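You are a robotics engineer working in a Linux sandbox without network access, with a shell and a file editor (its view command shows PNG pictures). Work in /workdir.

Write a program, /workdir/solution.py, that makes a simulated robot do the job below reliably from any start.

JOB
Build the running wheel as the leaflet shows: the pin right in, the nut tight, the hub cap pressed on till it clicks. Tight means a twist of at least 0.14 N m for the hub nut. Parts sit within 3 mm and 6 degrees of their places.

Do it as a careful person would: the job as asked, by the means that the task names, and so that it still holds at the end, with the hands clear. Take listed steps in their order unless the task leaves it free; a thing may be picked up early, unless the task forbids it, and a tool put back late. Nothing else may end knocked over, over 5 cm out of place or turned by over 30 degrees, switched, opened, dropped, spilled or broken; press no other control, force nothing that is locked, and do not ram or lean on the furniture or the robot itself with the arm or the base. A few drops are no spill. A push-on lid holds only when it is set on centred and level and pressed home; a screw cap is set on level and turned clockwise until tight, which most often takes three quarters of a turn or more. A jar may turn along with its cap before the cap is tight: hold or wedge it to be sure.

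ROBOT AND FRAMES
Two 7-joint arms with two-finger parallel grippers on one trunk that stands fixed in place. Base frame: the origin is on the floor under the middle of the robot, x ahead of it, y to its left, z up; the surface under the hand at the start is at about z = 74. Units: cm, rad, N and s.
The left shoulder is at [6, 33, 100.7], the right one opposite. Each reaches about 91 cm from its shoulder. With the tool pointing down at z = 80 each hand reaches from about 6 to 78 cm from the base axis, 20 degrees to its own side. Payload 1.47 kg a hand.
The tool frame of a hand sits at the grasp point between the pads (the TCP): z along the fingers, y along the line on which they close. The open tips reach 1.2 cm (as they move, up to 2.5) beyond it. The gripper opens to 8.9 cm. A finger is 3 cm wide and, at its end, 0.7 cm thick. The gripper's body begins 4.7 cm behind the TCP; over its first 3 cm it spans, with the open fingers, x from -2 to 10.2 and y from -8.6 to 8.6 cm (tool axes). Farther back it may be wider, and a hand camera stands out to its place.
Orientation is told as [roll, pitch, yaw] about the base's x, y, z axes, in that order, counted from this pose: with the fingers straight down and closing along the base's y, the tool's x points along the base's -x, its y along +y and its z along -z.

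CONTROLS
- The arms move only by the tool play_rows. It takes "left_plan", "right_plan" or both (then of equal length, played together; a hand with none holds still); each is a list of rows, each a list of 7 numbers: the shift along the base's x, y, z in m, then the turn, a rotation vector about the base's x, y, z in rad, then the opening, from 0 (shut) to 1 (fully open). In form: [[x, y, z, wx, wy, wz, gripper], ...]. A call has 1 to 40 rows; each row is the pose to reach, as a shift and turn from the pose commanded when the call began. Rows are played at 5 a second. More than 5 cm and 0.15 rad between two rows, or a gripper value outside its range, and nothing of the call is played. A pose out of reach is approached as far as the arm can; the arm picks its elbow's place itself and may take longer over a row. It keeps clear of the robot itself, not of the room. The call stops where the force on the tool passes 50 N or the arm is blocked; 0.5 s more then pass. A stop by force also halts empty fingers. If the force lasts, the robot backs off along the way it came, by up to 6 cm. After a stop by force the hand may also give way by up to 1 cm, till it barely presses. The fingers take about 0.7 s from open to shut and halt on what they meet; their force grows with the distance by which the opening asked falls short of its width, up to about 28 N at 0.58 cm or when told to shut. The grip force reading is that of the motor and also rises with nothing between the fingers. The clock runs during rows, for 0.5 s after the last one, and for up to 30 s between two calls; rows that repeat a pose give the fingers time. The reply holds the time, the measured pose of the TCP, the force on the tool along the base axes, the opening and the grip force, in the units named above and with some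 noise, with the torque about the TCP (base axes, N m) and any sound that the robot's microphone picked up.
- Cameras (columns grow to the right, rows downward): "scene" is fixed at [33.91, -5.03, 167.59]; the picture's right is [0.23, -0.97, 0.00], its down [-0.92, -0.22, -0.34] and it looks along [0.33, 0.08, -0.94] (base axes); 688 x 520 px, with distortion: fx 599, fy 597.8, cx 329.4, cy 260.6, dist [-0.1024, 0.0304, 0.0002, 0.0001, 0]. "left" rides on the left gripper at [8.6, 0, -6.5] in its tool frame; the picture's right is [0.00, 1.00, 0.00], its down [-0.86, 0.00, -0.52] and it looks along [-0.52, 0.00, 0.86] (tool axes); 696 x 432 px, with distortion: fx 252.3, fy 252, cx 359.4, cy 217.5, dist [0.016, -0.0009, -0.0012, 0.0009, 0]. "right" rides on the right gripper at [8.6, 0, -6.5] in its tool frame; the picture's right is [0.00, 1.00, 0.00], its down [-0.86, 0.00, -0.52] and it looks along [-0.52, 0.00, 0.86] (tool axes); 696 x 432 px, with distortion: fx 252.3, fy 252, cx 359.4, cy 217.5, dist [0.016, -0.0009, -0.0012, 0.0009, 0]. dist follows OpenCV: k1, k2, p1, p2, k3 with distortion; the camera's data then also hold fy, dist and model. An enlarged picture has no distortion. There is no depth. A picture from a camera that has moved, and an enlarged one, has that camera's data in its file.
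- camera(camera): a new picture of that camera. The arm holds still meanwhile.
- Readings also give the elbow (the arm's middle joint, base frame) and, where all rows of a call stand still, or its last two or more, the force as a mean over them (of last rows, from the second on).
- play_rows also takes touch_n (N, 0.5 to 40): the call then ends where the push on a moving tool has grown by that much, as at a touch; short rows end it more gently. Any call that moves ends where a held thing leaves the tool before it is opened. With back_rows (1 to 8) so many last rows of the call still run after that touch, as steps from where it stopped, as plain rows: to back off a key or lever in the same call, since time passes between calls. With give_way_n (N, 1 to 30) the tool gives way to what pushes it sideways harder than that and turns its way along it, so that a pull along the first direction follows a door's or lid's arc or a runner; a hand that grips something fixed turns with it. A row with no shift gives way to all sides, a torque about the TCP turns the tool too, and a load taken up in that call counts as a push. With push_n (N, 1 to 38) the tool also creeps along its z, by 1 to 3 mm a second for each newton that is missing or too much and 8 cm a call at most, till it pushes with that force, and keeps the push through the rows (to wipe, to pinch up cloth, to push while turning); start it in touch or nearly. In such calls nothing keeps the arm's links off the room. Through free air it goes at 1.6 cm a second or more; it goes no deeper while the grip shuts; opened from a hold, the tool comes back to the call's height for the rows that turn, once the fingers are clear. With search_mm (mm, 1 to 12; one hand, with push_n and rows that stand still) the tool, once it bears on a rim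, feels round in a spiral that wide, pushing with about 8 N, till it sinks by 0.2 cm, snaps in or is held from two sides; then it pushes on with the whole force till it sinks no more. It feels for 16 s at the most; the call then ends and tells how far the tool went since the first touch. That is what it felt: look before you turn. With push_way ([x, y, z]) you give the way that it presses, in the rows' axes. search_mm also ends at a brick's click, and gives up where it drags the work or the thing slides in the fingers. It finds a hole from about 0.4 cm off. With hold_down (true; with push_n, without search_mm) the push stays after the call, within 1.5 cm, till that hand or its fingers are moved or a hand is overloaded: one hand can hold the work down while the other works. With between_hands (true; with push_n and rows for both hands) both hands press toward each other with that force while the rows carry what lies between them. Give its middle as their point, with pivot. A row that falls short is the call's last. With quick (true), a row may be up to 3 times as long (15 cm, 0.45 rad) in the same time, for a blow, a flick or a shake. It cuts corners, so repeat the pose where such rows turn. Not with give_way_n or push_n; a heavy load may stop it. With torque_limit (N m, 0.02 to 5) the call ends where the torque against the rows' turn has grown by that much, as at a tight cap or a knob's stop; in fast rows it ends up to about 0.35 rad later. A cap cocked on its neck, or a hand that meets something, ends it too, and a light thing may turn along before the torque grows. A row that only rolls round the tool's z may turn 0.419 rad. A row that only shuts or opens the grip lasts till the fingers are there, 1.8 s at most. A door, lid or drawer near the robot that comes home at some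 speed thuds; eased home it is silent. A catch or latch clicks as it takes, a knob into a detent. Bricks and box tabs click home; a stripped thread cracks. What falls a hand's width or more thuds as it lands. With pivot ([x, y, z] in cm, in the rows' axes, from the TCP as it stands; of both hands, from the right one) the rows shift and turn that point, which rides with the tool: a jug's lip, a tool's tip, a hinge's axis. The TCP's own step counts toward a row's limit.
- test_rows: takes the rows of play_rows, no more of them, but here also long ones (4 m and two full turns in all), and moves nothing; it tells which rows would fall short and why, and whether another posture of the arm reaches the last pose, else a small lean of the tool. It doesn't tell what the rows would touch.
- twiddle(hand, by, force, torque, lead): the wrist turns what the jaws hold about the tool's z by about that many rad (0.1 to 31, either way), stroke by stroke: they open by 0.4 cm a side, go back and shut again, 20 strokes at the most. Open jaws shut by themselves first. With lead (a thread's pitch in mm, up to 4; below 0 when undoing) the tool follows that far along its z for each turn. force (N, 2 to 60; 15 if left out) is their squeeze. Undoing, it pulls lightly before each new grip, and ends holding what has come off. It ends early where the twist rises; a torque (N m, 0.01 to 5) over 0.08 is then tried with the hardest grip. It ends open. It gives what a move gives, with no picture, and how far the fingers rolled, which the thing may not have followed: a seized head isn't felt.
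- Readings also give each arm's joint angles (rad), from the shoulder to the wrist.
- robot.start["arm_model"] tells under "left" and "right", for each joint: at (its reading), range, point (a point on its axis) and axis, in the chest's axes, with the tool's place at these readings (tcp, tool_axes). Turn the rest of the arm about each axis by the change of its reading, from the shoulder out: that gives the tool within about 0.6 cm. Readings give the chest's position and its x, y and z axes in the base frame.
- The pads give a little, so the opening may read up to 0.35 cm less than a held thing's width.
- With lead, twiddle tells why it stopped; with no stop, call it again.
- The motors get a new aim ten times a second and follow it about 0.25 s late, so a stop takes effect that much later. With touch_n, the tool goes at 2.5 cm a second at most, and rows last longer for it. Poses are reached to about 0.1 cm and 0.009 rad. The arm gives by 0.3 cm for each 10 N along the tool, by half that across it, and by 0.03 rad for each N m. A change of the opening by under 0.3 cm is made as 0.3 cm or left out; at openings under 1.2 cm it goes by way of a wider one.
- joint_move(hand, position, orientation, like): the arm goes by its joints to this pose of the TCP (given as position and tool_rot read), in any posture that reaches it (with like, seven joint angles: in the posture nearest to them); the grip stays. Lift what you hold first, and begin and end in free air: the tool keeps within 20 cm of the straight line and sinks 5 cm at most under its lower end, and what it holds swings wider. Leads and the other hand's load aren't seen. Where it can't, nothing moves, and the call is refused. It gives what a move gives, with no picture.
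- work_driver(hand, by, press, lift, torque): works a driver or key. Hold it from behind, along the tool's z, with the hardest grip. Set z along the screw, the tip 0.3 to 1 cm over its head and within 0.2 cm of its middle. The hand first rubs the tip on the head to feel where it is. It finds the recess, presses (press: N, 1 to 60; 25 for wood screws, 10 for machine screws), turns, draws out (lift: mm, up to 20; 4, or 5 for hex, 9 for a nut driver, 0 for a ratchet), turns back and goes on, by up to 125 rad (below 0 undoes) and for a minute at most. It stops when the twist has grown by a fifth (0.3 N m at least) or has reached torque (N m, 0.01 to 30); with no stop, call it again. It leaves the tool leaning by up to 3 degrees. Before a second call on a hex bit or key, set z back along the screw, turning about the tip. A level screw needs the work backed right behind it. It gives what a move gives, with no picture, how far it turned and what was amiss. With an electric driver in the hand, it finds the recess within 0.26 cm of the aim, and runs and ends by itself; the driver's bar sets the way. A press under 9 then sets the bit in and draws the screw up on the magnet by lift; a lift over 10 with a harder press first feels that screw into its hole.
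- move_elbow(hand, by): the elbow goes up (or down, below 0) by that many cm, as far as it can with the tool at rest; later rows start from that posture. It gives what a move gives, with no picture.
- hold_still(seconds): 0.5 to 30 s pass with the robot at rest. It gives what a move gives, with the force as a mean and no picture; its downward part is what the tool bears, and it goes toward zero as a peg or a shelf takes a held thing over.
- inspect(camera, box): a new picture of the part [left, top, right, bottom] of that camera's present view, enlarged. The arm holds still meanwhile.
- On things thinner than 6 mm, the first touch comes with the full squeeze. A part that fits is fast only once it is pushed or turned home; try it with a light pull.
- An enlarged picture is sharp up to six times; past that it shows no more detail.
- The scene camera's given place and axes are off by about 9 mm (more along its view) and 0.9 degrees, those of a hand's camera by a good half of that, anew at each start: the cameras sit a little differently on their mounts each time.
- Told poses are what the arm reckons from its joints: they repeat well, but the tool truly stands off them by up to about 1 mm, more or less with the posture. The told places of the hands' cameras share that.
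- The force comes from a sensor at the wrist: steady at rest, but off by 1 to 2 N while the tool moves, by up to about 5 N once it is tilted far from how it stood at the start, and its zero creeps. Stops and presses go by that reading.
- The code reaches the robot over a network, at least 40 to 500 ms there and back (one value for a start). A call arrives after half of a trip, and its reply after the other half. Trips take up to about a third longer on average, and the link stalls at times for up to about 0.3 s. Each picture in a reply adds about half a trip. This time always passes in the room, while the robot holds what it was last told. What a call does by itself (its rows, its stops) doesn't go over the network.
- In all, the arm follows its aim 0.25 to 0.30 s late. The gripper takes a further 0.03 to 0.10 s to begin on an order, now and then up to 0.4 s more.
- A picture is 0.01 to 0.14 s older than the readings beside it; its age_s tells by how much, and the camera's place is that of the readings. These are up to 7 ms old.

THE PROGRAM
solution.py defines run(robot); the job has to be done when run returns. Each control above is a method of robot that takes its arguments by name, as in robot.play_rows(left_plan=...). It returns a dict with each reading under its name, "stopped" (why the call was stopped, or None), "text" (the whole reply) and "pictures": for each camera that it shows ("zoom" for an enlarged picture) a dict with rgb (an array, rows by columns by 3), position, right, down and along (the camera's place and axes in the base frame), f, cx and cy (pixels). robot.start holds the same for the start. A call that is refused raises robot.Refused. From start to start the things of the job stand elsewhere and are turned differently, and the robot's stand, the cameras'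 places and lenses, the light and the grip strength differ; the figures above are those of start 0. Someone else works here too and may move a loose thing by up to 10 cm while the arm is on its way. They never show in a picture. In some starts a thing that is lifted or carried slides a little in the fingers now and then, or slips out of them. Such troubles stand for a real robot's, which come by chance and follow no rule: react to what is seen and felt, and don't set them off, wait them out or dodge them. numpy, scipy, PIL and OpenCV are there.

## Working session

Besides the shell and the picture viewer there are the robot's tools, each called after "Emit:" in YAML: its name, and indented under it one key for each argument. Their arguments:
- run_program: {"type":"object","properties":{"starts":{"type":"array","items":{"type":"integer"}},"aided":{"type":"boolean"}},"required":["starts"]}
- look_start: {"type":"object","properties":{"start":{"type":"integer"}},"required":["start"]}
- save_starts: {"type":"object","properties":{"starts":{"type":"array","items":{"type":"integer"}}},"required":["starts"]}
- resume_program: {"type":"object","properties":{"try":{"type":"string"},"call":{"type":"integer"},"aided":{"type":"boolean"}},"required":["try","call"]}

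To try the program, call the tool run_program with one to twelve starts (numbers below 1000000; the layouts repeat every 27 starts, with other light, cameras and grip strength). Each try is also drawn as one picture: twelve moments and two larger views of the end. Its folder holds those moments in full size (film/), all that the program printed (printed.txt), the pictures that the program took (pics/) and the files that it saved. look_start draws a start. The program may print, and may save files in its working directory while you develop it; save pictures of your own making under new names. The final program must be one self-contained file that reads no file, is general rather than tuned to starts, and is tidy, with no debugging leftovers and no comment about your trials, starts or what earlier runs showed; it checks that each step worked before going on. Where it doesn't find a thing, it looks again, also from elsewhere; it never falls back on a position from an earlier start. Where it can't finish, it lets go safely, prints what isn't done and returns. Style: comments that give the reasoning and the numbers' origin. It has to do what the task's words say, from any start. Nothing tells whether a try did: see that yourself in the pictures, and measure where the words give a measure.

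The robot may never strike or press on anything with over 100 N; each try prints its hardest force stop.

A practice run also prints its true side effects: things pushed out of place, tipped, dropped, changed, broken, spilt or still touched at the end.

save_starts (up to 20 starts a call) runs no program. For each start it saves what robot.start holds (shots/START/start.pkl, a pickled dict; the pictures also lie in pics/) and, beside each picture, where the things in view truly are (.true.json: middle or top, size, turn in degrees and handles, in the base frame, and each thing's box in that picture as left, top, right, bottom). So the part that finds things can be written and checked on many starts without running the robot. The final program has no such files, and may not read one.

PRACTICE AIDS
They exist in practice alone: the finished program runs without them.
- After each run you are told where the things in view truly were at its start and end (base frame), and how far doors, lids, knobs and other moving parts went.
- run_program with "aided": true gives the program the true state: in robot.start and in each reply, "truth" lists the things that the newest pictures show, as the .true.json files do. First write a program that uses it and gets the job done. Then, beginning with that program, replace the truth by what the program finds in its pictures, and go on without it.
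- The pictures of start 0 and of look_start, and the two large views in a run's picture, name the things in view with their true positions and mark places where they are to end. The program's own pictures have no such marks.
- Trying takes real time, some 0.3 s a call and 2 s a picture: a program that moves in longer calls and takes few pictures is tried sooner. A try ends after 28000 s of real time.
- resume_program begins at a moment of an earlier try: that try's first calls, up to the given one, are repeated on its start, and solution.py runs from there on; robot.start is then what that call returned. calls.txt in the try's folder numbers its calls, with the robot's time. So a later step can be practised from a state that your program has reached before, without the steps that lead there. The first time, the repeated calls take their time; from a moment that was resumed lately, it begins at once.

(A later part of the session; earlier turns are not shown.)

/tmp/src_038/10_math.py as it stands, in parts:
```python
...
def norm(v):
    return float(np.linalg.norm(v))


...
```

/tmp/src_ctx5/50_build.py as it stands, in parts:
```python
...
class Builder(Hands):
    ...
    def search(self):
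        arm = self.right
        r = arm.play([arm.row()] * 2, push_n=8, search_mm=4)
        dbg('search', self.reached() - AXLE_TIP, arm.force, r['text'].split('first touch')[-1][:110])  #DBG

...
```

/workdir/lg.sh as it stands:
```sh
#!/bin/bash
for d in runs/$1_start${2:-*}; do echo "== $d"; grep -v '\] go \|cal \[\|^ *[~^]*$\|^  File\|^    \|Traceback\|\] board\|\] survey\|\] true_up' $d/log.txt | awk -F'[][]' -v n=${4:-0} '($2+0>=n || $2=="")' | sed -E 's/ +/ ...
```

View /workdir/runs/038_start2720/film.png

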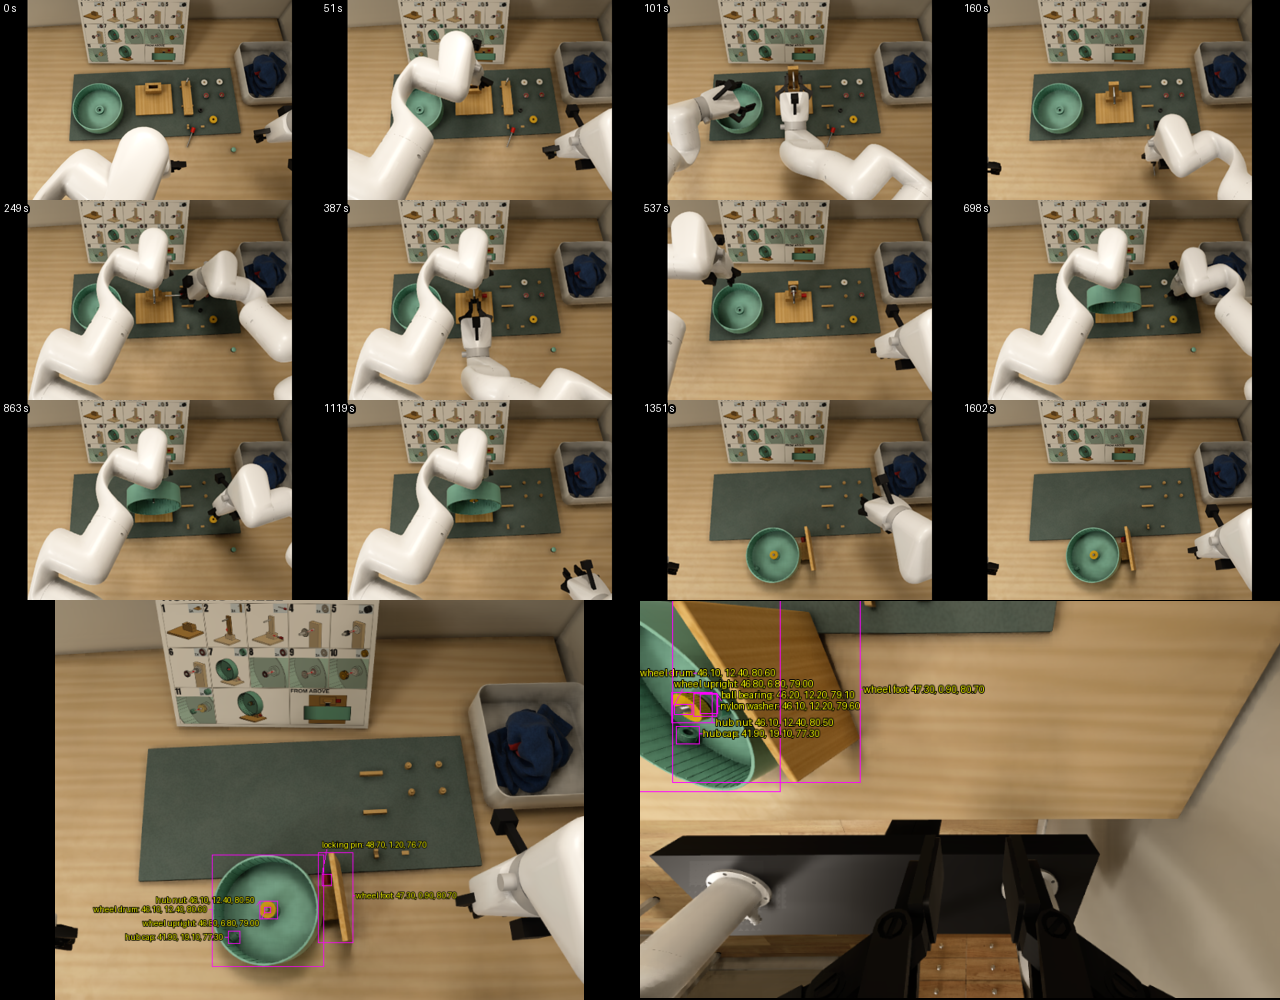

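```bash
cd /workdir && cat src/35_bench.py
```

```text
# ---------------------------------------------------------------- the bench: what lies where, and moving among it

SIGHT = turn(Y, -20) @ Z    # the line of sight in the tool frame: that far off its z, the fingers are out of the picture


def clearance(points, obstacles):
    return min(obstacle.distance(points).min() for obstacle in obstacles)


class Bench:
    """The two arms, and what they have seen of the table."""

    def __init__(self, robot):
        self.robot = robot
        self.right, self.left = Arm(robot, "right"), Arm(robot, "left")
        self.right.both = self.left.both = [self.right, self.left]
        self.board = None
        self.fixed = [TABLE]
        self.things = []        # what lies loose, each where it was last seen
        self.missed = []        # the tool's poses at grips that have failed
        self.holding = 0        # the force with which the left hand holds the upright down, if it does
        self.stand = None
        self.joined = []        # what has been put together, told in the stand's frame

    @property
    def stand(self):
        """The frame of foot and upright, once they are joined. The left arm gives a few millimetres under a
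        push, and while it holds the upright, the stand goes with it."""
        stand, hand = self.measured
        return stand.at(stand.p + (self.left.p - hand) * [1, 1, 0]) if self.holding else stand

    @stand.setter
    def stand(self, stand):
        self.measured = stand, self.left.p

    def obstacles(self, arm, *but):
        other = self.left if arm is self.right else self.right
        return ([thing for thing in self.fixed + self.things if thing not in but] + self.built()
                + [other.hand()] + ([] if other.load is None else [other.held()]))

    def built(self):
        return [part.carried(self.stand.p, self.stand.R) for part in self.joined]

    def neighbours(self, thing):
        """What may hide some of a loose thing."""
        return [other for other in self.things + self.built() if other is not thing and other.distance(thing.p) < 10]

    def lying(self, name):
        return [thing for thing in self.things if thing.name == name]

    def update(self, old, new=None):
        """Replace, add or forget a loose thing. Of two alike, the first in the list is used first."""
        place = slice(0, 0) if old not in self.things else slice(self.things.index(old), self.things.index(old) + 1)
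        self.things[place] = [new] * (new is not None)
        return new

    def rest_pose(self, arm):
        """High over the near part of the table, out of the other arm's way."""
        return np.array([42.0, -20, 103] if arm is self.right else [40.0, 42, 103]), FAR

    def go(self, arm, p, R):
        """Through free air to a pose, by the joints. The way is checked for hand and load, and if it is
        tight it is bent upward, or led by way of the arm's rest pose."""
        p, obstacles, skin = np.array(p, float), self.obstacles(arm), arm.skin()

        def room(q):
            place, axes, joints, _ = arm.forward(q)
            return min(clearance(place + skin @ axes.T, obstacles), joints[3, 1] - arm.elbow_limit + 3)

        goal = (p, R, arm.posture(p, R))
        if goal[2] is None:
            raise NoWay("the %s arm does not reach %s" % (arm.side, np.round(p)))
        margin = min(2.0, room(arm.q) - 0.1, room(goal[2]) - 0.1)
        up, over, rest = [(*pose, arm.posture(*pose)) for pose in (
            (arm.p + 8 * Z - 4 * X, arm.R), (p + 8 * Z - 4 * X, R), self.rest_pose(arm))]
        for stops in [], [up], [over], [up, over], [rest], [up, rest], [rest, over], [up, rest, over]:
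            joints = [arm.q] + [stop[2] for stop in stops + [goal]]
            if any(q is None for q in joints) or not all(
                    room(q) > margin for a, b in zip(joints, joints[1:])
                    for q in np.linspace(a, b, 3 + int(14 * np.abs(b - a).max()))[1:]):
                continue
            dbg('go', arm.side, p, len(stops), margin)  #DBG
            if all(self.leg(arm, *stop) for stop in stops + [goal]):
                return
        raise NoWay("no free way for the %s arm to %s" % (arm.side, np.round(p)))

    def leg(self, arm, p, R, q):
        """joint_move wants more room than the hand needs. Where it refuses, a short leg is made in a straight
        line, which then differs little from the way that was checked."""
        try:
            reply = arm.joints_to(p, R, q)
        except self.robot.Refused:
            dbg('refused', np.abs(q - arm.q).max())  #DBG
            if np.abs(q - arm.q).max() > 0.7:
                return False
            reply = arm.move(p, R, touch_n=12)
        if reply["stopped"]:
            raise Trouble("the %s arm was stopped on its way: %s" % (arm.side, reply["stopped"]))
        return True

    def park(self, arm):
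        if norm(arm.p - self.rest_pose(arm)[0]) > 1:
            self.go(arm, *self.rest_pose(arm))

    def let_go(self):
        if self.holding:
            self.stand, self.holding = self.stand, 0
            self.left.jaws(6, 2)
            self.left.move(self.left.p + 6 * Z)
            self.left.move(self.left.p + [-2, 6, 4])
            self.park(self.left)

    def use(self, arm):
        """Make way for an arm: the other one goes to rest, unless it is steadying the upright."""
        if arm is self.left:
            self.park(self.right)
            self.let_go()
        elif not self.holding:
            self.park(self.left)

    def nearer(self, point):
        """The arm for a place: the right one, which does the fitting, as far out as it reaches with ease."""
        right, left = (norm((point - arm.points[0])[:2]) for arm in (self.right, self.left))
        return self.right if right < max(72, left) else self.left

    def peer(self, arm, point, size, distance, turns, but=None):
        """A picture of a point, `size` cm high there, with the first of these tool axes that is free and in
        reach and has a clear view."""
        obstacles, screens = self.obstacles(arm), self.obstacles(arm, but)
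        for R in turns:
            way = R @ SIGHT
            p, sight = point - distance * way - R @ arm.camera_at, point - np.arange(size / 2, distance, 0.5)[:, None] * way
            if (clearance(p + arm.skin() @ R.T, obstacles) > 2.5 and clearance(sight, screens) > 0.7
                    and arm.posture(p, R) is not None):
                with contextlib.suppress(NoWay):
                    self.go(arm, p, R)
                    return arm.zoom(point, size)
        raise NoWay("the %s arm finds no place from which to see %s" % (arm.side, np.round(point)))

    def look(self, arm, point, size, distance, lean=30, unlike=None, but=None):
        """Peer down at the table, with the tool leaning by about `lean`, or else so as to see the point
        some 30 degrees from the view `unlike`."""
        def cost(R):
            forward, sideways = np.degrees(np.arcsin(R[:, 2] @ outward[:, :2]))
            miss = forward - lean if unlike is None else angle(R @ SIGHT, point - unlike.C) - 32
            return abs(miss) + 0.4 * abs(sideways) + 0.3 * angle(R @ SIGHT, -Z)

        self.use(arm)
        outward = turn(Z, heading(point - arm.points[0]))
        turns = [outward @ turn(Y, -forward) @ turn(X, sideways) @ FAR
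                 for forward in range(0, 51, 10) for sideways in (0, -15, 15, -30, 30)]
        return self.peer(arm, point, size, distance, sorted(turns, key=cost), but)

    # Finding things.

    def overview(self, arm, lean=20):
        """The near and the far half of the table on this arm's side, each 32 by 51 cm."""
        y = -16 if arm is self.right else 26
        return [self.look(arm, np.array([x, y, TABLE_Z + 4]), 30, 33, lean) for x in (47, 72)]

    def scene_views(self):
        """The fixed camera's picture in enlarged quarters; it places things to a centimetre or two."""
        views, (rows, columns) = [], self.robot.start["pictures"]["scene"]["rgb"].shape[:2]
        for left, top in itertools.product((0, 0.45), repeat=2):
            box = np.array([left, top, left + 0.55, top + 0.55]) * [columns, rows, columns, rows]
            picture = self.robot.inspect(camera="scene", box=[int(b) for b in box])["pictures"]["zoom"]
            views.append(View(picture, np.array(picture["position"]),
                              np.stack([picture["right"], picture["down"], picture["along"]], 1)))
        return views

    def sightings(self, views, shape):
        """Rough poses of a part in these views, likeliest first, leaving out what is known to be something else."""
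        big = PATCH[shape.name][0] > 20
        seen = [patch for group in ([views] if big else [[view] for view in views]) for patch in patches(group, shape.name)]
        taken, found = self.fixed[3:] + self.things + self.built(), []
        for _, p, way in sorted(seen, key=lambda patch: patch[0]):
            if big or clearance(p + Tube(0.5, (0, 3)).skin(0.3), taken + found) > 0:
                found.append(rough_pose(shape, p, way))
        return found

    def survey(self):
        """Calibrate both cameras, find the board, and note roughly where each part lies."""
        for arm, y in (self.right, -10), (self.left, 25):
            # The arms begin with their elbows out, close to the wall; this posture has them upright.
            for x in 45, 40, 50:
                p = np.array([x, y, 100.0])
                arm.joints_to(p, DOWN, arm.posture(p, DOWN))
                if arm.opening < OPEN - 0.1:
                    arm.jaws(OPEN)
                if arm.calibrate():
                    break
            else:
                raise Trouble("the %s camera does not show its own fingers clearly" % arm.side)
        for lean in 20, 35, 10:
            views = self.overview(self.left, lean) + self.overview(self.right, lean)
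            for _, p, way in patches(views, "board"):
                guess = BOARD.at(p, frame(way * np.sign(way[1]), Z))
                board, share = guess.fit(views, [1, 1, 0, 0, 0, 2], sweep=[3, 3, 0], reaches=(16, 9, 5, 3))
                dbg('board', board.p, board.R[:, 0], share)  #DBG
                if share > 0.2:
                    self.board = board
                    self.right.elbow_limit = board.p[1] + WALL + 13.3      # the forearm bulges 11 cm past the elbow
                    self.fixed += [board] + [thing.carried(board.p, board.R) for thing in [FIXTURES] + KEEP_OUT]
                    for shape in DRUM, FOOT, UPRIGHT, PIN, NUT, WASHER, WASHER, BEARING, BEARING, CAP, SPACER:
                        self.things += self.sightings(views, shape)[:1]
                    dbg_things(self.things)  #DBG
                    return self.true_up(self.right)
        raise Trouble("the work board was not found")

    def true_up(self, arm):
        """The fingers pin the camera down only near themselves; it may still be turned by half a degree about
        them. That shows as a small part seeming to shift while the camera comes straight toward it."""
        for guess in self.lying("washer") + self.lying("bearing"):
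            views = [self.look(arm, guess.p, 7, distance, 20, but=guess) for distance in (42, 17)]
            thing, share = guess.fit(views[1:], [1, 1, 1, 0, 0, 0], sweep=[1.2, 1.2, 0])
            thing = self.settled(thing)
            (far, share), (near, share2) = (thing.fit([view], [1, 1, 0, 0, 0, 0], sweep=[0.6, 0.6, 0]) for view in views)
            lever = views[1].C - views[0].C
            spin = np.cross(lever, near.p - far.p) / (lever @ lever)
            dbg('true_up', far.p, near.p, share, share2, np.degrees(spin @ arm.R))  #DBG
            if min(share, share2) > 0.7 and norm(spin) < 0.035 and norm(lever) < 28:
                change, tips = rotation(spin @ arm.R), 0.8 * Z
                arm.camera_at, arm.camera_axes = tips + change @ (arm.camera_at - tips), change @ arm.camera_axes
                return

    def examine(self, arm, guess):
        """Look closely at a thing from two sides and fit its pose. None if it is not there."""
        middle, size, distance = close_up(guess)
        views, rays = [], []
        for _ in range(2):
            views.append(self.look(arm, middle, size, distance, unlike=views[0] if views else None, but=guess))
            near = [p for _, p, _ in patches(views[-1:], guess.name) if size < 20 and norm((p - middle)[:2]) < 3]
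            if near:
                middle = min(near, key=lambda p: norm(p - middle))
                rays.append((views[-1].C, unit(middle - views[-1].C)))
        middle = crossing(rays) if len(rays) == 2 else middle
        thing, share = fit_loose(guess, middle, views, self.neighbours(guess))
        dbg_found('examine', thing, share)  #DBG
        return self.settled(thing) if share > SURE else None

    def settled(self, thing):
        """A thing that stands or lies level rests on one of a few surfaces, whose heights are known better
        than two pictures tell them."""
        if thing.R[2, 2] < 0 and thing.name in ("washer", "spacer", "bearing", "nut"):     # alike at both ends
            thing = thing.at(thing.p, thing.R @ turn(X, 180))
        axis = thing.R[:, 2]
        level = min(Z, -Z, across(axis, Z) + 1e-9 * X, key=lambda way: angle(axis, way))
        if thing.name == "pin" or angle(axis, level) > 7:
            return thing
        thing = thing.at(thing.p, swing(axis, level) @ thing.R)
        on_peg = self.fixed[2].distance(thing.p) < 0.6 and thing.name in ("washer", "bearing")
        surfaces = TABLE_Z + np.array([0, BOARD_TOP, BOARD_TOP + (PEG_SHOULDER if on_peg else 1)])
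        gap = min(surfaces + ROUNDING - thing.skin()[:, 2].min(), key=abs)
        return thing.at(thing.p + Z * gap * (abs(gap) < 0.4))

    def find(self, shape, arm=None):
        """A part's exact pose. If it is no longer where it was, the search widens."""
        def searches():
            for guess in self.lying(shape.name)[:1]:
                yield [guess]
                yield self.sightings([self.look(self.nearer(guess.p), guess.p, 30, 33, 20)], shape)
            for lean in 20, 40:
                yield self.sightings(self.overview(self.right, lean), shape)
                yield self.sightings(self.overview(self.left, lean), shape)
                self.park(self.left)
                yield self.sightings(self.scene_views(), shape)

        for guesses in searches():
            for guess in guesses[:3]:
                self.update(guess, guess)
                try:
                    thing = self.examine(arm or self.nearer(guess.p), guess)
                except NoWay:
                    dbg('examine failed', sys.exc_info()[1])  #DBG
                    thing = None
                if self.update(guess, thing):
                    return thing
        raise Trouble("the %s was not found" % shape.name)
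```

```bash
cd /workdir && for d in runs/03[4678]_start*; do grep -H -E 'slipped|left the tool|sat badly' $d/log.txt | sed -E 's/runs.//; s/_start/ /; s/.log.txt:/ /; s/TROUBLE //' | cut -c1-120; done; for d in runs/03[678]_start*; do grep -H -E '\] load ' $d/log.txt | python3 -c "
import sys,re,numpy as np
for l in sys.stdin:
    m=re.search(r'runs/(\d+)_start(\d+).*\[(\d+)\] load (\w+) .*moved \[([^\]]*)\] turned \[([^\]]*)\]',l)
    v=np.array(m.group(5).split(),float); t=np.array(m.group(6).split(),float)
    if np.linalg.norm(v)>0.45 and m.group(4) not in('upright',) or np.linalg.norm(v)>1.0: print('  slide',m.group(1),m.group(2),m.group(3),m.group(4),v,t.round())
"; done
```

```text
034 7 [302] the drum slipped out of the fingers
036 2703 [446] wring 17 2.80 2.93 goal 2.94 [-1.3 -6.8 -2. ] 1.18 [69.87 14.66 90.89] stopped in row 7 (right hand): the
036 2705 [461] wring 17 2.83 2.84 goal 2.94 [-3.5 -0.8 -0.8] 1.15 [69.54  9.4  90.9 ] stopped in row 3 (right hand): the
036 2706 [88] the pin slipped out of the fingers
036 2706 [218] the pin slipped out of the fingers
036 2706 [244] the pin slipped out of the fingers
036 2716 [472] wring 17 2.86 2.87 goal 2.94 [-3.4 -0.4  0.3] 1.20 [73.95 10.02 90.91] stopped in row 3 (right hand): the
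036 2718 [332] wring 17 3.99 4.14 goal 4.44 [-2.9 -0.3  0.7] 1.15 [69.67 14.48 90.79] stopped in row 3 (right hand): the
036 2718 [426] the right arm was stopped on its way: stopped (right hand): the held thing left the tool; the commanded p
036 2725 [213] the washer slipped out of the fingers
036 2725 [244] the right arm was stopped on its way: stopped (right hand): the held thing left the tool; the commanded p
036 2725 [588] wring 17 2.84 2.85 goal 2.94 [-4.4 -1.5  0.4] 1.27 [73.37  9.61 90.95] stopped in row 8 (right hand): the
037 2700 [161] the right arm was stopped on its way: stopped (right hand): the held thing left the tool; the commanded p
037 2700 [521] wring 17 2.51 2.62 goal 2.94 [-2.6 -1.5 -1.7] 1.16 [69.97  9.65 90.92] stopped in row 3 (right hand): the
037 2704 [547] the nut slipped out of the fingers
037 2707 [307] wring 17 3.33 3.48 goal 4.44 [-2.7 -0.9 -2.2] 1.16 [70.8   4.66 90.73] stopped in row 3 (right hand): the
037 2707 [321] wring 22 4.20 4.20 goal 4.54 [-8.  -1.7 -0.8] 1.24 [70.95  4.66 90.71] stopped in row 3 (right hand): the
037 2707 [489] wring 17 1.99 2.31 goal 2.94 [-2.8  0.6  0.3] 1.24 [71.08  4.63 91.01] stopped in row 6 (right hand): the
037 2708 [299] wring 17 2.76 2.91 goal 4.44 [-3.3 -1.4 -0.7] 1.16 [69.64  9.46 90.82] stopped in row 3 (right hand): the
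037 2708 [312] wring 22 3.61 4.17 goal 4.54 [-7.5 -2.6  0.6] 1.16 [69.75  9.53 90.83] stopped in row 10 (right hand): th
037 2708 [481] wring 17 1.67 1.75 goal 2.94 [-2.6 -0.9 -0.8] 1.24 [69.89  9.46 90.87] stopped in row 2 (right hand): the
037 2708 [494] wring 22 2.76 2.88 goal 3.04 [-5.9 -2.8 -0.9] 1.24 [70.05  9.57 90.86] stopped in row 4 (right hand): the
037 2711 [208] the right arm was stopped on its way: stopped (right hand): the held thing left the tool; the commanded p
037 2711 [557] wring 17 2.71 2.83 goal 2.94 [-5.6 -2.   0.7] 1.20 [72.24 14.66 90.91] stopped in row 5 (right hand): the
037 2714 [87] the pin slipped out of the fingers
037 2714 [200] the right arm was stopped on its way: stopped (right hand): the held thing left the tool; the commanded p
037 2714 [584] wring 17 2.86 2.90 goal 2.94 [-3.6 -0.7  0.4] 1.20 [70.01  9.57 90.95] stopped in row 3 (right hand): the
037 2725 [305] wring 17 4.16 4.16 goal 4.44 [-5.2 -1.8 -0.8] 1.17 [72.98  9.48 90.85] stopped in row 10 (right hand): th
037 2725 [395] the drum slipped out of the fingers
037 2725 [547] the right arm was stopped on its way: stopped (right hand): the held thing left the tool; the commanded p
037 2726 [479] wring 17 2.88 2.90 goal 2.94 [-3.8 -2.1  0.9] 1.28 [73.38  9.53 90.87] stopped in row 3 (right hand): the
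037 2726 [552] the right arm was stopped on its way: stopped (right hand): the held thing left the tool; the commanded p
038 2701 [365] wring 17 4.17 4.20 goal 4.44 [-3.8 -0.7 -0.9] 1.17 [69.54  9.57 90.91] stopped in row 3 (right hand): the
038 2710 [53] the upright slipped out of the fingers
038 2717 [338] wring 17 3.48 3.58 goal 4.44 [-5.2 -1.9 -0.2] 1.20 [69.66  9.59 90.8 ] stopped in row 5 (right hand): the
038 2717 [351] wring 22 4.19 4.21 goal 4.54 [-6.7 -2.7  0. ] 1.24 [69.7   9.56 90.79] stopped in row 3 (right hand): the
038 2719 [424] the right arm was stopped on its way: stopped (right hand): the held thing left the tool; the commanded p
038 2719 [859] the nut slipped out of the fingers
038 2720 [451] wring 17 2.84 2.89 goal 2.94 [-4.  -2.6  0.7] 1.29 [71.3   4.67 90.93] stopped in row 4 (right hand): the
038 2720 [633] the right arm was stopped on its way: stopped (left hand): the held thing left the tool; the commanded po
038 2721 [281] wring 17 3.15 3.23 goal 4.44 [-3.1 -1.4 -1.6] 1.15 [72.41 14.24 90.88] stopped in row 3 (right hand): the
038 2721 [295] wring 22 4.15 4.20 goal 4.54 [-5.4 -3.7 -1.6] 1.24 [72.49 14.37 90.86] stopped in row 7 (right hand): the
038 2721 [462] wring 17 2.07 2.36 goal 2.94 [-3.7 -1.4  0.2] 1.20 [72.63 14.4  90.92] stopped in row 5 (right hand): the
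038 2721 [475] wring 22 2.89 2.91 goal 3.04 [-3.5 -1.2 -2. ] 1.15 [72.75 14.44 90.91] stopped in row 7 (right hand): the
038 2721 [668] the cap slipped out of the fingers
038 2724 [536] wring 17 4.17 4.17 goal 4.44 [-4.3 -0.9  0.4] 1.20 [70.02  9.5  90.93] stopped in row 6 (right hand): the
  slide 037 2704 192 washer [ 0.01 -0.01 -0.68] [0. 0. 0.]
  slide 037 2715 96 pin [ 0.05 -0.01  0.94] [0. 3. 0.]
  slide 038 2724 130 pin [ 0.37 -0.01  0.97] [-0. -9. -0.]
```

```bash
cd /workdir && ./lg.sh 038 2723 150 50 | grep -v refused | head -42;  ./lg.sh 038 2719 150 395 | grep -v 'refused\| T ' | head -40
```

```text
== runs/038_start2723
[53] load upright [-9.25 -0.02 0.54] moved [ 0.02 -0.02 -0.13] turned [-0.04 -0.78 0.07] share 0.97 op 3.59 n 1
[57] load upright [-9.25 -0.03 0.53] moved [ 0. -0. -0.01] turned [-0.01 -0.06 0.02] share 0.92 op 3.59 n 1
[65] hole upright [72.93 16.18 82.76] [0.04 0.02 0.18] 1.00
[65] hole foot [72.87 17.59 77.96] [-0.09 0.03 0.24] 0.73
[69] socket 0 0 [ 0.11 -0.06 -0.12] [-1.1 -0.8 2.2]
[71] slid [-2. 0. 0.]
[73] SAVED s1
[80] examine pin [51.67 0.98 74.88] tilt 91.1 yaw -111.9 share 0.64 err [-0.08 -0.05 -0.16] (115 yaw -112.0)
[81] TROUBLE neither hand can get at the pin
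[87] examine pin [51.66 0.98 74.77] tilt 93.0 yaw -111.5 share 0.61 err [-0.1 -0.04 -0.16] (115 yaw -112.0)
[88] TROUBLE neither hand can get at the pin
[94] examine pin [51.66 0.99 74.78] tilt 94.0 yaw -111.9 share 0.61 err [-0.08 -0.04 -0.11] (115 yaw -112.0)
[95] TROUBLE neither hand can get at the pin
[101] examine pin [51.66 0.99 74.83] tilt 93.8 yaw -112.1 share 0.65 err [-0.07 -0.04 -0.06] (115 yaw -112.0)
[102] TROUBLE neither hand can get at the pin
[108] examine pin [51.66 0.97 74.92] tilt 90.5 yaw -111.4 share 0.62 err [-0.1 -0.05 -0.15] (115 yaw -112.0)
[109] TROUBLE neither hand can get at the pin
[115] examine pin [51.66 0.99 74.87] tilt 93.6 yaw -111.9 share 0.63 err [-0.08 -0.04 -0.03] (115 yaw -112.0)
[116] TROUBLE neither hand can get at the pin
[122] examine pin [51.66 0.97 74.77] tilt 95.2 yaw -112.0 share 0.62 err [-0.08 -0.07 -0.05] (115 yaw -112.0)
[122] grip pin z [ 0. 0. -1.] y [ 0.93 -0.37 0. ] depth 0.20 gap 1.40
[126] above pin [51.7 0.97 74.76] tilt 95.2 yaw -111.9 share 0.70 err [-0.05 -0.06 -0.05] (115 yaw -112.0)
[133] load pin [-5.18 0.03 2.67] moved [ 0.01 0.03 -0.06] turned [ 0. 0.56 -0.05] share 0.74 op 0.59 n 8
[144] examine pin [42.82 -0.16 74.88] tilt 85.2 yaw -179.0 share 0.71 err [-0.1 -0.11 0.02] (102 yaw -179.0)
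[144] grip pin z [ 0.3 0.01 -0.96] y [-0.02 1. -0. ] depth 0.25 gap 1.40
[149] steady upright [70.17 14.35 75.83] tilt 0.1 yaw 0.2 share 0.70 err [-0.01 0.04 -0.06] (90 yaw -90.0)
[154] held [-1.12 0.31 5.32]
[160] stand upright [70.43 14.16 75.8 ] tilt 0.3 yaw 0.1 share 0.77 err [ 0.16 -0.13 -0.09] (90 yaw -90.0)
[160] [-0.14 0.23 0.14]
[165] advance -5.80 3 short 1.45 [-0.9 -0.6 0.2]
[175] tip [0.08 0.03 0.03] 0.83 [63.31 14.2 88.41]
[176] grip pin z [ 0.3 0.01 -0.96] y [-0.02 1. -0. ] depth 0.25 gap 1.40
[180] above pin [42.98 -0.13 74.87] tilt 85.2 yaw -179.6 share 0.70 err [ 0.06 -0.11 0.01] (102 yaw -179.0)
[187] load pin [0.15 0. 2.25] moved [-0.06 0. 0.03] turned [-0.13 0.25 -0.31] share 1.00 op 1.59 n 1
[188] held [-2.1 0.27 13.34]
[195] load pin [ 0.15 -0.01 2.26] moved [-0. -0.01 0.01] turned [ 0.01 -0.12 0.02] share 0.86 op 1.59 n 1
[195] hole [70.39 11.24 77.7 ] [-0.04 0.27 -0. ] 1.00
[198] pin out 0.80 [ 0.1 -3.1 0.3]
[202] pin pushed 0.26 [ 0.4 -0.3 0.2]
[206] pin seen 0.89
[207] SAVED s2
== runs/038_start2719
[400] advance -5.80 3 short 1.41 [ 0.6 0.7 -0.2]
[410] tip [0.02 0.03 0.04] 0.84 [61.17 9.41 88.37]
[411] grip drum z [ 0. -0. -1.] y [ 0.34 -0.94 0. ] depth 0.45 gap 1.40
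[416] above drum [38.1 12.18 73.93] tilt 0.0 yaw 2.1 share 0.92 err [-0.1 -0.02 -0.07] (0 yaw 83.0)
[423] load drum [0. 0. 3.07] moved [-0.01 0. 0.05] turned [-0.2 0.19 0. ] share 0.91 op 3.35 n 1
[424] TROUBLE the right arm was stopped on its way: stopped (right hand): the held thing left the tool; the commanded pose is now the measured one
[445] examine drum [48.28 9.36 73.72] tilt 0.1 yaw 0.0 share 0.31 err [-0.93 16.96 -1.98] (11 yaw 64.0)
[454] examine drum [50.11 -7.3 75.42] tilt 0.3 yaw 0.0 share 0.44 err [ 0.93 0.29 -0.28] (11 yaw 64.0)
[466] examine drum [49.46 -7.48 75.35] tilt 0.2 yaw 0.0 share 0.50 err [ 0.35 0.12 -0.35] (11 yaw 64.0)
[488] examine drum [49.47 -7.45 75.1 ] tilt 0.3 yaw -0.0 share 0.50 err [ 0.37 0.14 -0.6 ] (11 yaw 64.0)
[500] examine drum [49.34 -7.52 75.39] tilt 0.2 yaw 0.0 share 0.51 err [ 0.23 0.08 -0.31] (11 yaw 64.0)
[518] examine drum [49.47 -7.45 75.13] tilt 0.3 yaw -0.0 share 0.49 err [ 0.36 0.14 -0.57] (11 yaw 64.0)
[518] TROUBLE the drum was not found
[530] examine drum [49.38 -7.5 75.42] tilt 0.2 yaw 0.0 share 0.53 err [ 0.28 0.11 -0.28] (11 yaw 64.0)
[548] examine drum [49.47 -7.45 75.1 ] tilt 0.3 yaw -0.0 share 0.50 err [ 0.35 0.14 -0.6 ] (11 yaw 64.0)
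[560] examine drum [49.45 -7.49 75.17] tilt 0.1 yaw -0.0 share 0.50 err [ 0.35 0.11 -0.53] (11 yaw 64.0)
[578] examine drum [49.48 -7.43 75.08] tilt 0.2 yaw -0.0 share 0.47 err [ 0.37 0.17 -0.62] (11 yaw 64.0)
[578] TROUBLE the drum was not found
[590] examine drum [49.39 -7.49 75.37] tilt 0.1 yaw -0.0 share 0.54 err [ 0.29 0.11 -0.33] (11 yaw 64.0)
[608] examine drum [49.45 -7.45 75.08] tilt 0.2 yaw -0.0 share 0.49 err [ 0.34 0.14 -0.62] (11 yaw 64.0)
[620] examine drum [49.53 -7.45 75.6 ] tilt 8.4 yaw -3.8 share 0.77 err [ 0.01 -0.02 -0.13] (11 yaw 64.0)
[620] grip drum z [ 0.14 0.05 -0.99] y [ 0.34 -0.94 -0. ] depth 0.45 gap 1.40
[625] steady upright [68.01 9.45 75.84] tilt 0.3 yaw -0.5 share 0.58 err [-0.14 0.08 -0.04] (90 yaw -91.0)
[629] held [-1.3 0.13 5.45]
[636] stand upright [68.37 9.25 75.86] tilt 0.2 yaw -0.6 share 0.80 err [ 0.06 -0.1 -0.05] (90 yaw -91.0)
[636] [-0.18 -0.05 -0.62]
[640] advance -5.80 3 short 1.40 [0.5 0.8 0. ]
[649] tip [ 0.09 -0.01 -0. ] 0.79 [61.27 9.35 88.4 ]
[650] grip drum z [ 0.14 0.05 -0.99] y [ 0.34 -0.94 -0. ] depth 0.45 gap 1.40
[656] above drum [49.55 -7.43 75.61] tilt 8.4 yaw -4.2 share 0.77 err [ 0.03 0.01 -0.12] (11 yaw 64.0)
[663] load drum [ 0.04 -0.01 3.01] moved [ 0.02 -0.01 -0.01] turned [ 0.22 2.34 -0. ] share 0.87 op 3.35 n 1
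[668] load drum [ 0.04 -0.02 3.03] moved [ 0. -0.02 0.02] turned [0.1 0.03 0.03] share 0.83 op 3.35 n 1
[670] SAVED s_drum6
[671] advance -5.50 4 short 0.01 [ 0.8 0.9 -2.1]
[672] advance -2.50 10 short 0.37 [-5.4 -0.7 0.9]
[678] advance -5.80 3 short 1.39 [ 0.5 0.6 -0.1]
[682] advance -3.50 5 short 0.63 [-0.6 0.5 0. ]
[682] home drum -0.07 [69.55 9.42 90.97]
[684] SAVED s6
```

```bash
cd /workdir && ./lg.sh 038 2719 150 765 | grep -v 'refused' | head -75
```

```text
== runs/038_start2719
[766] load washer [-0.03 -0. 2.03] moved [-0.01 -0. 0.03] turned [-0.07 1.31 0. ] share 0.95 op 2.48 n 1
[769] FORCED DROP washer [52.01 9.48 85.5 ]
[773] T nylon washer [53.8, 9.4, 76.1] -89.00 90
[773] TROUBLE forced drop
[782] examine washer [53.76 9.32 76.13] tilt 90.0 yaw 0.6 share 0.84 err [-0.04 -0.08 0.03] (90 yaw -89.0)
[782] grip washer z [ 0.77 0.01 -0.64] y [ 0.01 -1. 0. ] depth 0.30 gap 1.40
[786] above washer [53.75 9.34 76.2 ] tilt 90.0 yaw -179.2 share 0.82 err [-0.05 -0.06 0.1 ] (90 yaw -89.0)
[795] load washer [-0.71 0.07 2.29] moved [0.04 0.07 0.03] turned [-0.12 0.14 0.15] share 0.91 op 2.59 n 1
[807] examine washer [42.39 -4.68 74.18] tilt 0.0 yaw 0.0 share 0.91 err [-0.11 -0.08 -0.02] (0 yaw -90.0)
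[807] grip washer z [ 0. -0. -1.] y [ 0.34 -0.94 0. ] depth 0.11 gap 1.40
[811] above washer [42.41 -4.68 74.21] tilt 0.0 yaw -0.0 share 0.88 err [-0.09 -0.08 0.01] (0 yaw -90.0)
[821] load washer [-0. -0. 2.35] moved [ 0.01 -0. 0.04] turned [-0.02 1.88 0. ] share 0.95 op 2.48 n 1
[828] load washer [ 0.01 -0. 2.35] moved [ 0.02 -0. 0. ] turned [-0.02 0.13 0. ] share 1.00 op 2.48 n 1
[828] tip [ 0.05 0. -0.04] 0.76 [61.29 9.33 88.39]
[829] SAVED s_washer8
[830] advance -5.50 4 short 0.04 [0.2 0.8 1.2]
[835] advance -5.80 3 short 1.34 [-0.1 0.6 0.1]
[839] advance -4.20 5 short 0.48 [-0.2 0.5 -0.2]
[839] home washer -0.22 [69.59 9.39 90.89]
[840] T washer [63.9, 9.4, 88.4] -90.0 91 ; spacer [66.7, 9.3, 88.5] -92.0 91 ; bearing [65.8, 9.3, 88.5] 88.0 91 ; bearing [64.5, 9.3, 88.5] -90.0 91
[841] SAVED s8
[848] examine nut [ 55.57 -16.8 75.65] tilt 0.1 yaw -0.0 share 0.82 err [-0.13 -0. 0.05] (0 yaw 43.0)
[848] grip nut z [ 0. -0. -1.] y [ 0.34 -0.94 0. ] depth 0.50 gap 1.40
[852] above nut [ 55.58 -16.81 75.6 ] tilt 0.0 yaw -0.0 share 0.68 err [-0.12 -0.01 -0. ] (0 yaw 43.0)
[859] TROUBLE the nut slipped out of the fingers
[867] examine nut [ 54.81 -17.47 76.48] tilt 0.0 yaw -0.0 share 0.22 err [2.51 1.73 0.88] (180 yaw -142.0)
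[876] examine nut [ 52.24 -19.22 75.42] tilt 0.2 yaw -0.0 share 0.74 err [-0.06 -0.02 -0.18] (180 yaw -142.0)
[876] grip nut z [ 0. -0. -1.] y [ 0.34 -0.94 0. ] depth 0.50 gap 1.40
[880] above nut [ 52.28 -19.21 75.6 ] tilt 0.0 yaw 0.0 share 0.59 err [-0.02 -0.01 -0. ] (180 yaw -142.0)
[887] load nut [ 0.03 -0.01 2.07] moved [-0. -0.01 0.05] turned [-0.06 -0.35 -0. ] share 0.77 op 2.84 n 8
[896] load nut [ 0.03 -0. 2.07] moved [ 0.01 0. -0. ] turned [0.01 0.36 0. ] share 0.70 op 2.84 n 15
[896] tip [-0.02 0. -0. ] 0.76 [61.23 9.32 88.39]
[899] SAVED s_nut9
[900] advance -6.15 4 short 0.06 [-0.4 1.3 2.2]
[901] advance -4.40 3 short 0.67 [1.3 1.3 1.2]
[902] back 2.52 [-2.4 0.4 2.8]
[903] T washer [63.9, 9.4, 88.4] -91.0 91 ; nut [63.0, 9.3, 88.4] 89.0 89
[904] on 2.54 [-4.8 0.4 3.3]
[905] T washer [64.0, 9.3, 88.4] -90.0 90 ; nut [63.1, 9.4, 88.4] -90.0 90
[906] pull 2.20 -0.75
[907] T washer [63.9, 9.3, 88.4] -90.0 92 ; nut [62.7, 9.3, 88.4] -90.0 90
[908] advance -4.40 3 short 0.18 [0.1 1.6 0.5]
[909] back 2.56 [-0.6 1.1 2. ]
[910] T washer [64.0, 9.4, 88.4] -91.0 90 ; nut [63.1, 9.4, 88.4] 89.0 90
[911] on 2.54 [-8.6 -1.3 4.8]
[912] T washer [64.1, 9.4, 88.4] -90.0 90 ; nut [63.2, 9.5, 88.4] -89.0 90
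[913] pull 2.19 -0.45
[914] T washer [64.0, 9.4, 88.4] -90.0 92 ; nut [62.7, 9.3, 88.4] -89.0 90
[915] TROUBLE the nut did not take the thread
[931] examine nut [42.29 -4.84 74.64] tilt 0.2 yaw -0.0 share 0.73 err [-0.01 -0.04 -0.06] (180 yaw -165.0)
[931] grip nut z [ 0. -0. -1.] y [ 0.34 -0.94 0. ] depth 0.50 gap 1.40
[936] steady upright [68.35 9.37 75.9 ] tilt 0.4 yaw -0.4 share 0.52 err [-0.13 0.24 0.01] (91 yaw -90.0)
[944] TROUBLE the left hand did not get hold of the upright
[950] examine nut [42.28 -4.83 74.7 ] tilt 0.1 yaw -0.0 share 0.77 err [-0.02 -0.03 -0. ] (180 yaw -165.0)
[950] grip nut z [ 0. -0. -1.] y [ 0.34 -0.94 0. ] depth 0.50 gap 1.40
[955] steady upright [69.33 9.42 75.88] tilt 1.1 yaw -7.0 share 0.57 err [-0.16 0.21 0.02] (90 yaw -97.0)
[961] held [-1.67 0.85 5.58]
[967] stand upright [69.72 8.97 75.89] tilt 1.0 yaw -6.9 share 0.49 err [ 0.2 -0.36 0.02] (91 yaw -97.0)
[967] [ 0.9 0.5 -6.91]
[971] advance -5.80 3 short 1.28 [0.6 1.1 0.3]
[980] tip [ 0.02 -0.14 -0.13] 0.85 [62.55 9.96 88.39]
[981] grip nut z [ 0. -0. -1.] y [ 0.34 -0.94 0. ] depth 0.50 gap 1.40
[986] above nut [42.46 -4.75 74.7 ] tilt 0.0 yaw 0.0 share 0.61 err [0.16 0.05 0. ] (180 yaw -165.0)
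[993] load nut [ 0.04 -0.01 2.18] moved [ 0. -0.01 0.15] turned [-0.01 -0.22 0. ] share 0.58 op 2.88 n 8
[1000] load nut [ 0.02 -0.01 1.9 ] moved [-0.02 -0. -0.27] turned [-0.04 -2.9 -0. ] share 0.66 op 2.88 n 15
[1000] tip [-0.04 -0.01 0.02] 0.90 [62.52 9.95 88.41]
[1002] SAVED s_nut9
[1003] advance -6.15 4 short 0.06 [-1.2 0.5 2.9]
[1004] advance -4.40 3 short 1.64 [0.3 0.7 1.2]
[1005] back 2.11 [-2.8 -0.4 0. ]
[1006] T washer [65.0, 9.8, 88.4] -99.0 88 ; nut [64.1, 9.9, 88.4] 80.0 92
[1007] on 2.07 [-4.1 0.5 2.7]
[1008] T washer [65.1, 9.7, 88.4] -97.0 92 ; nut [64.2, 9.9, 88.4] 63.0 88
[1009] pull 1.76 -0.88
```

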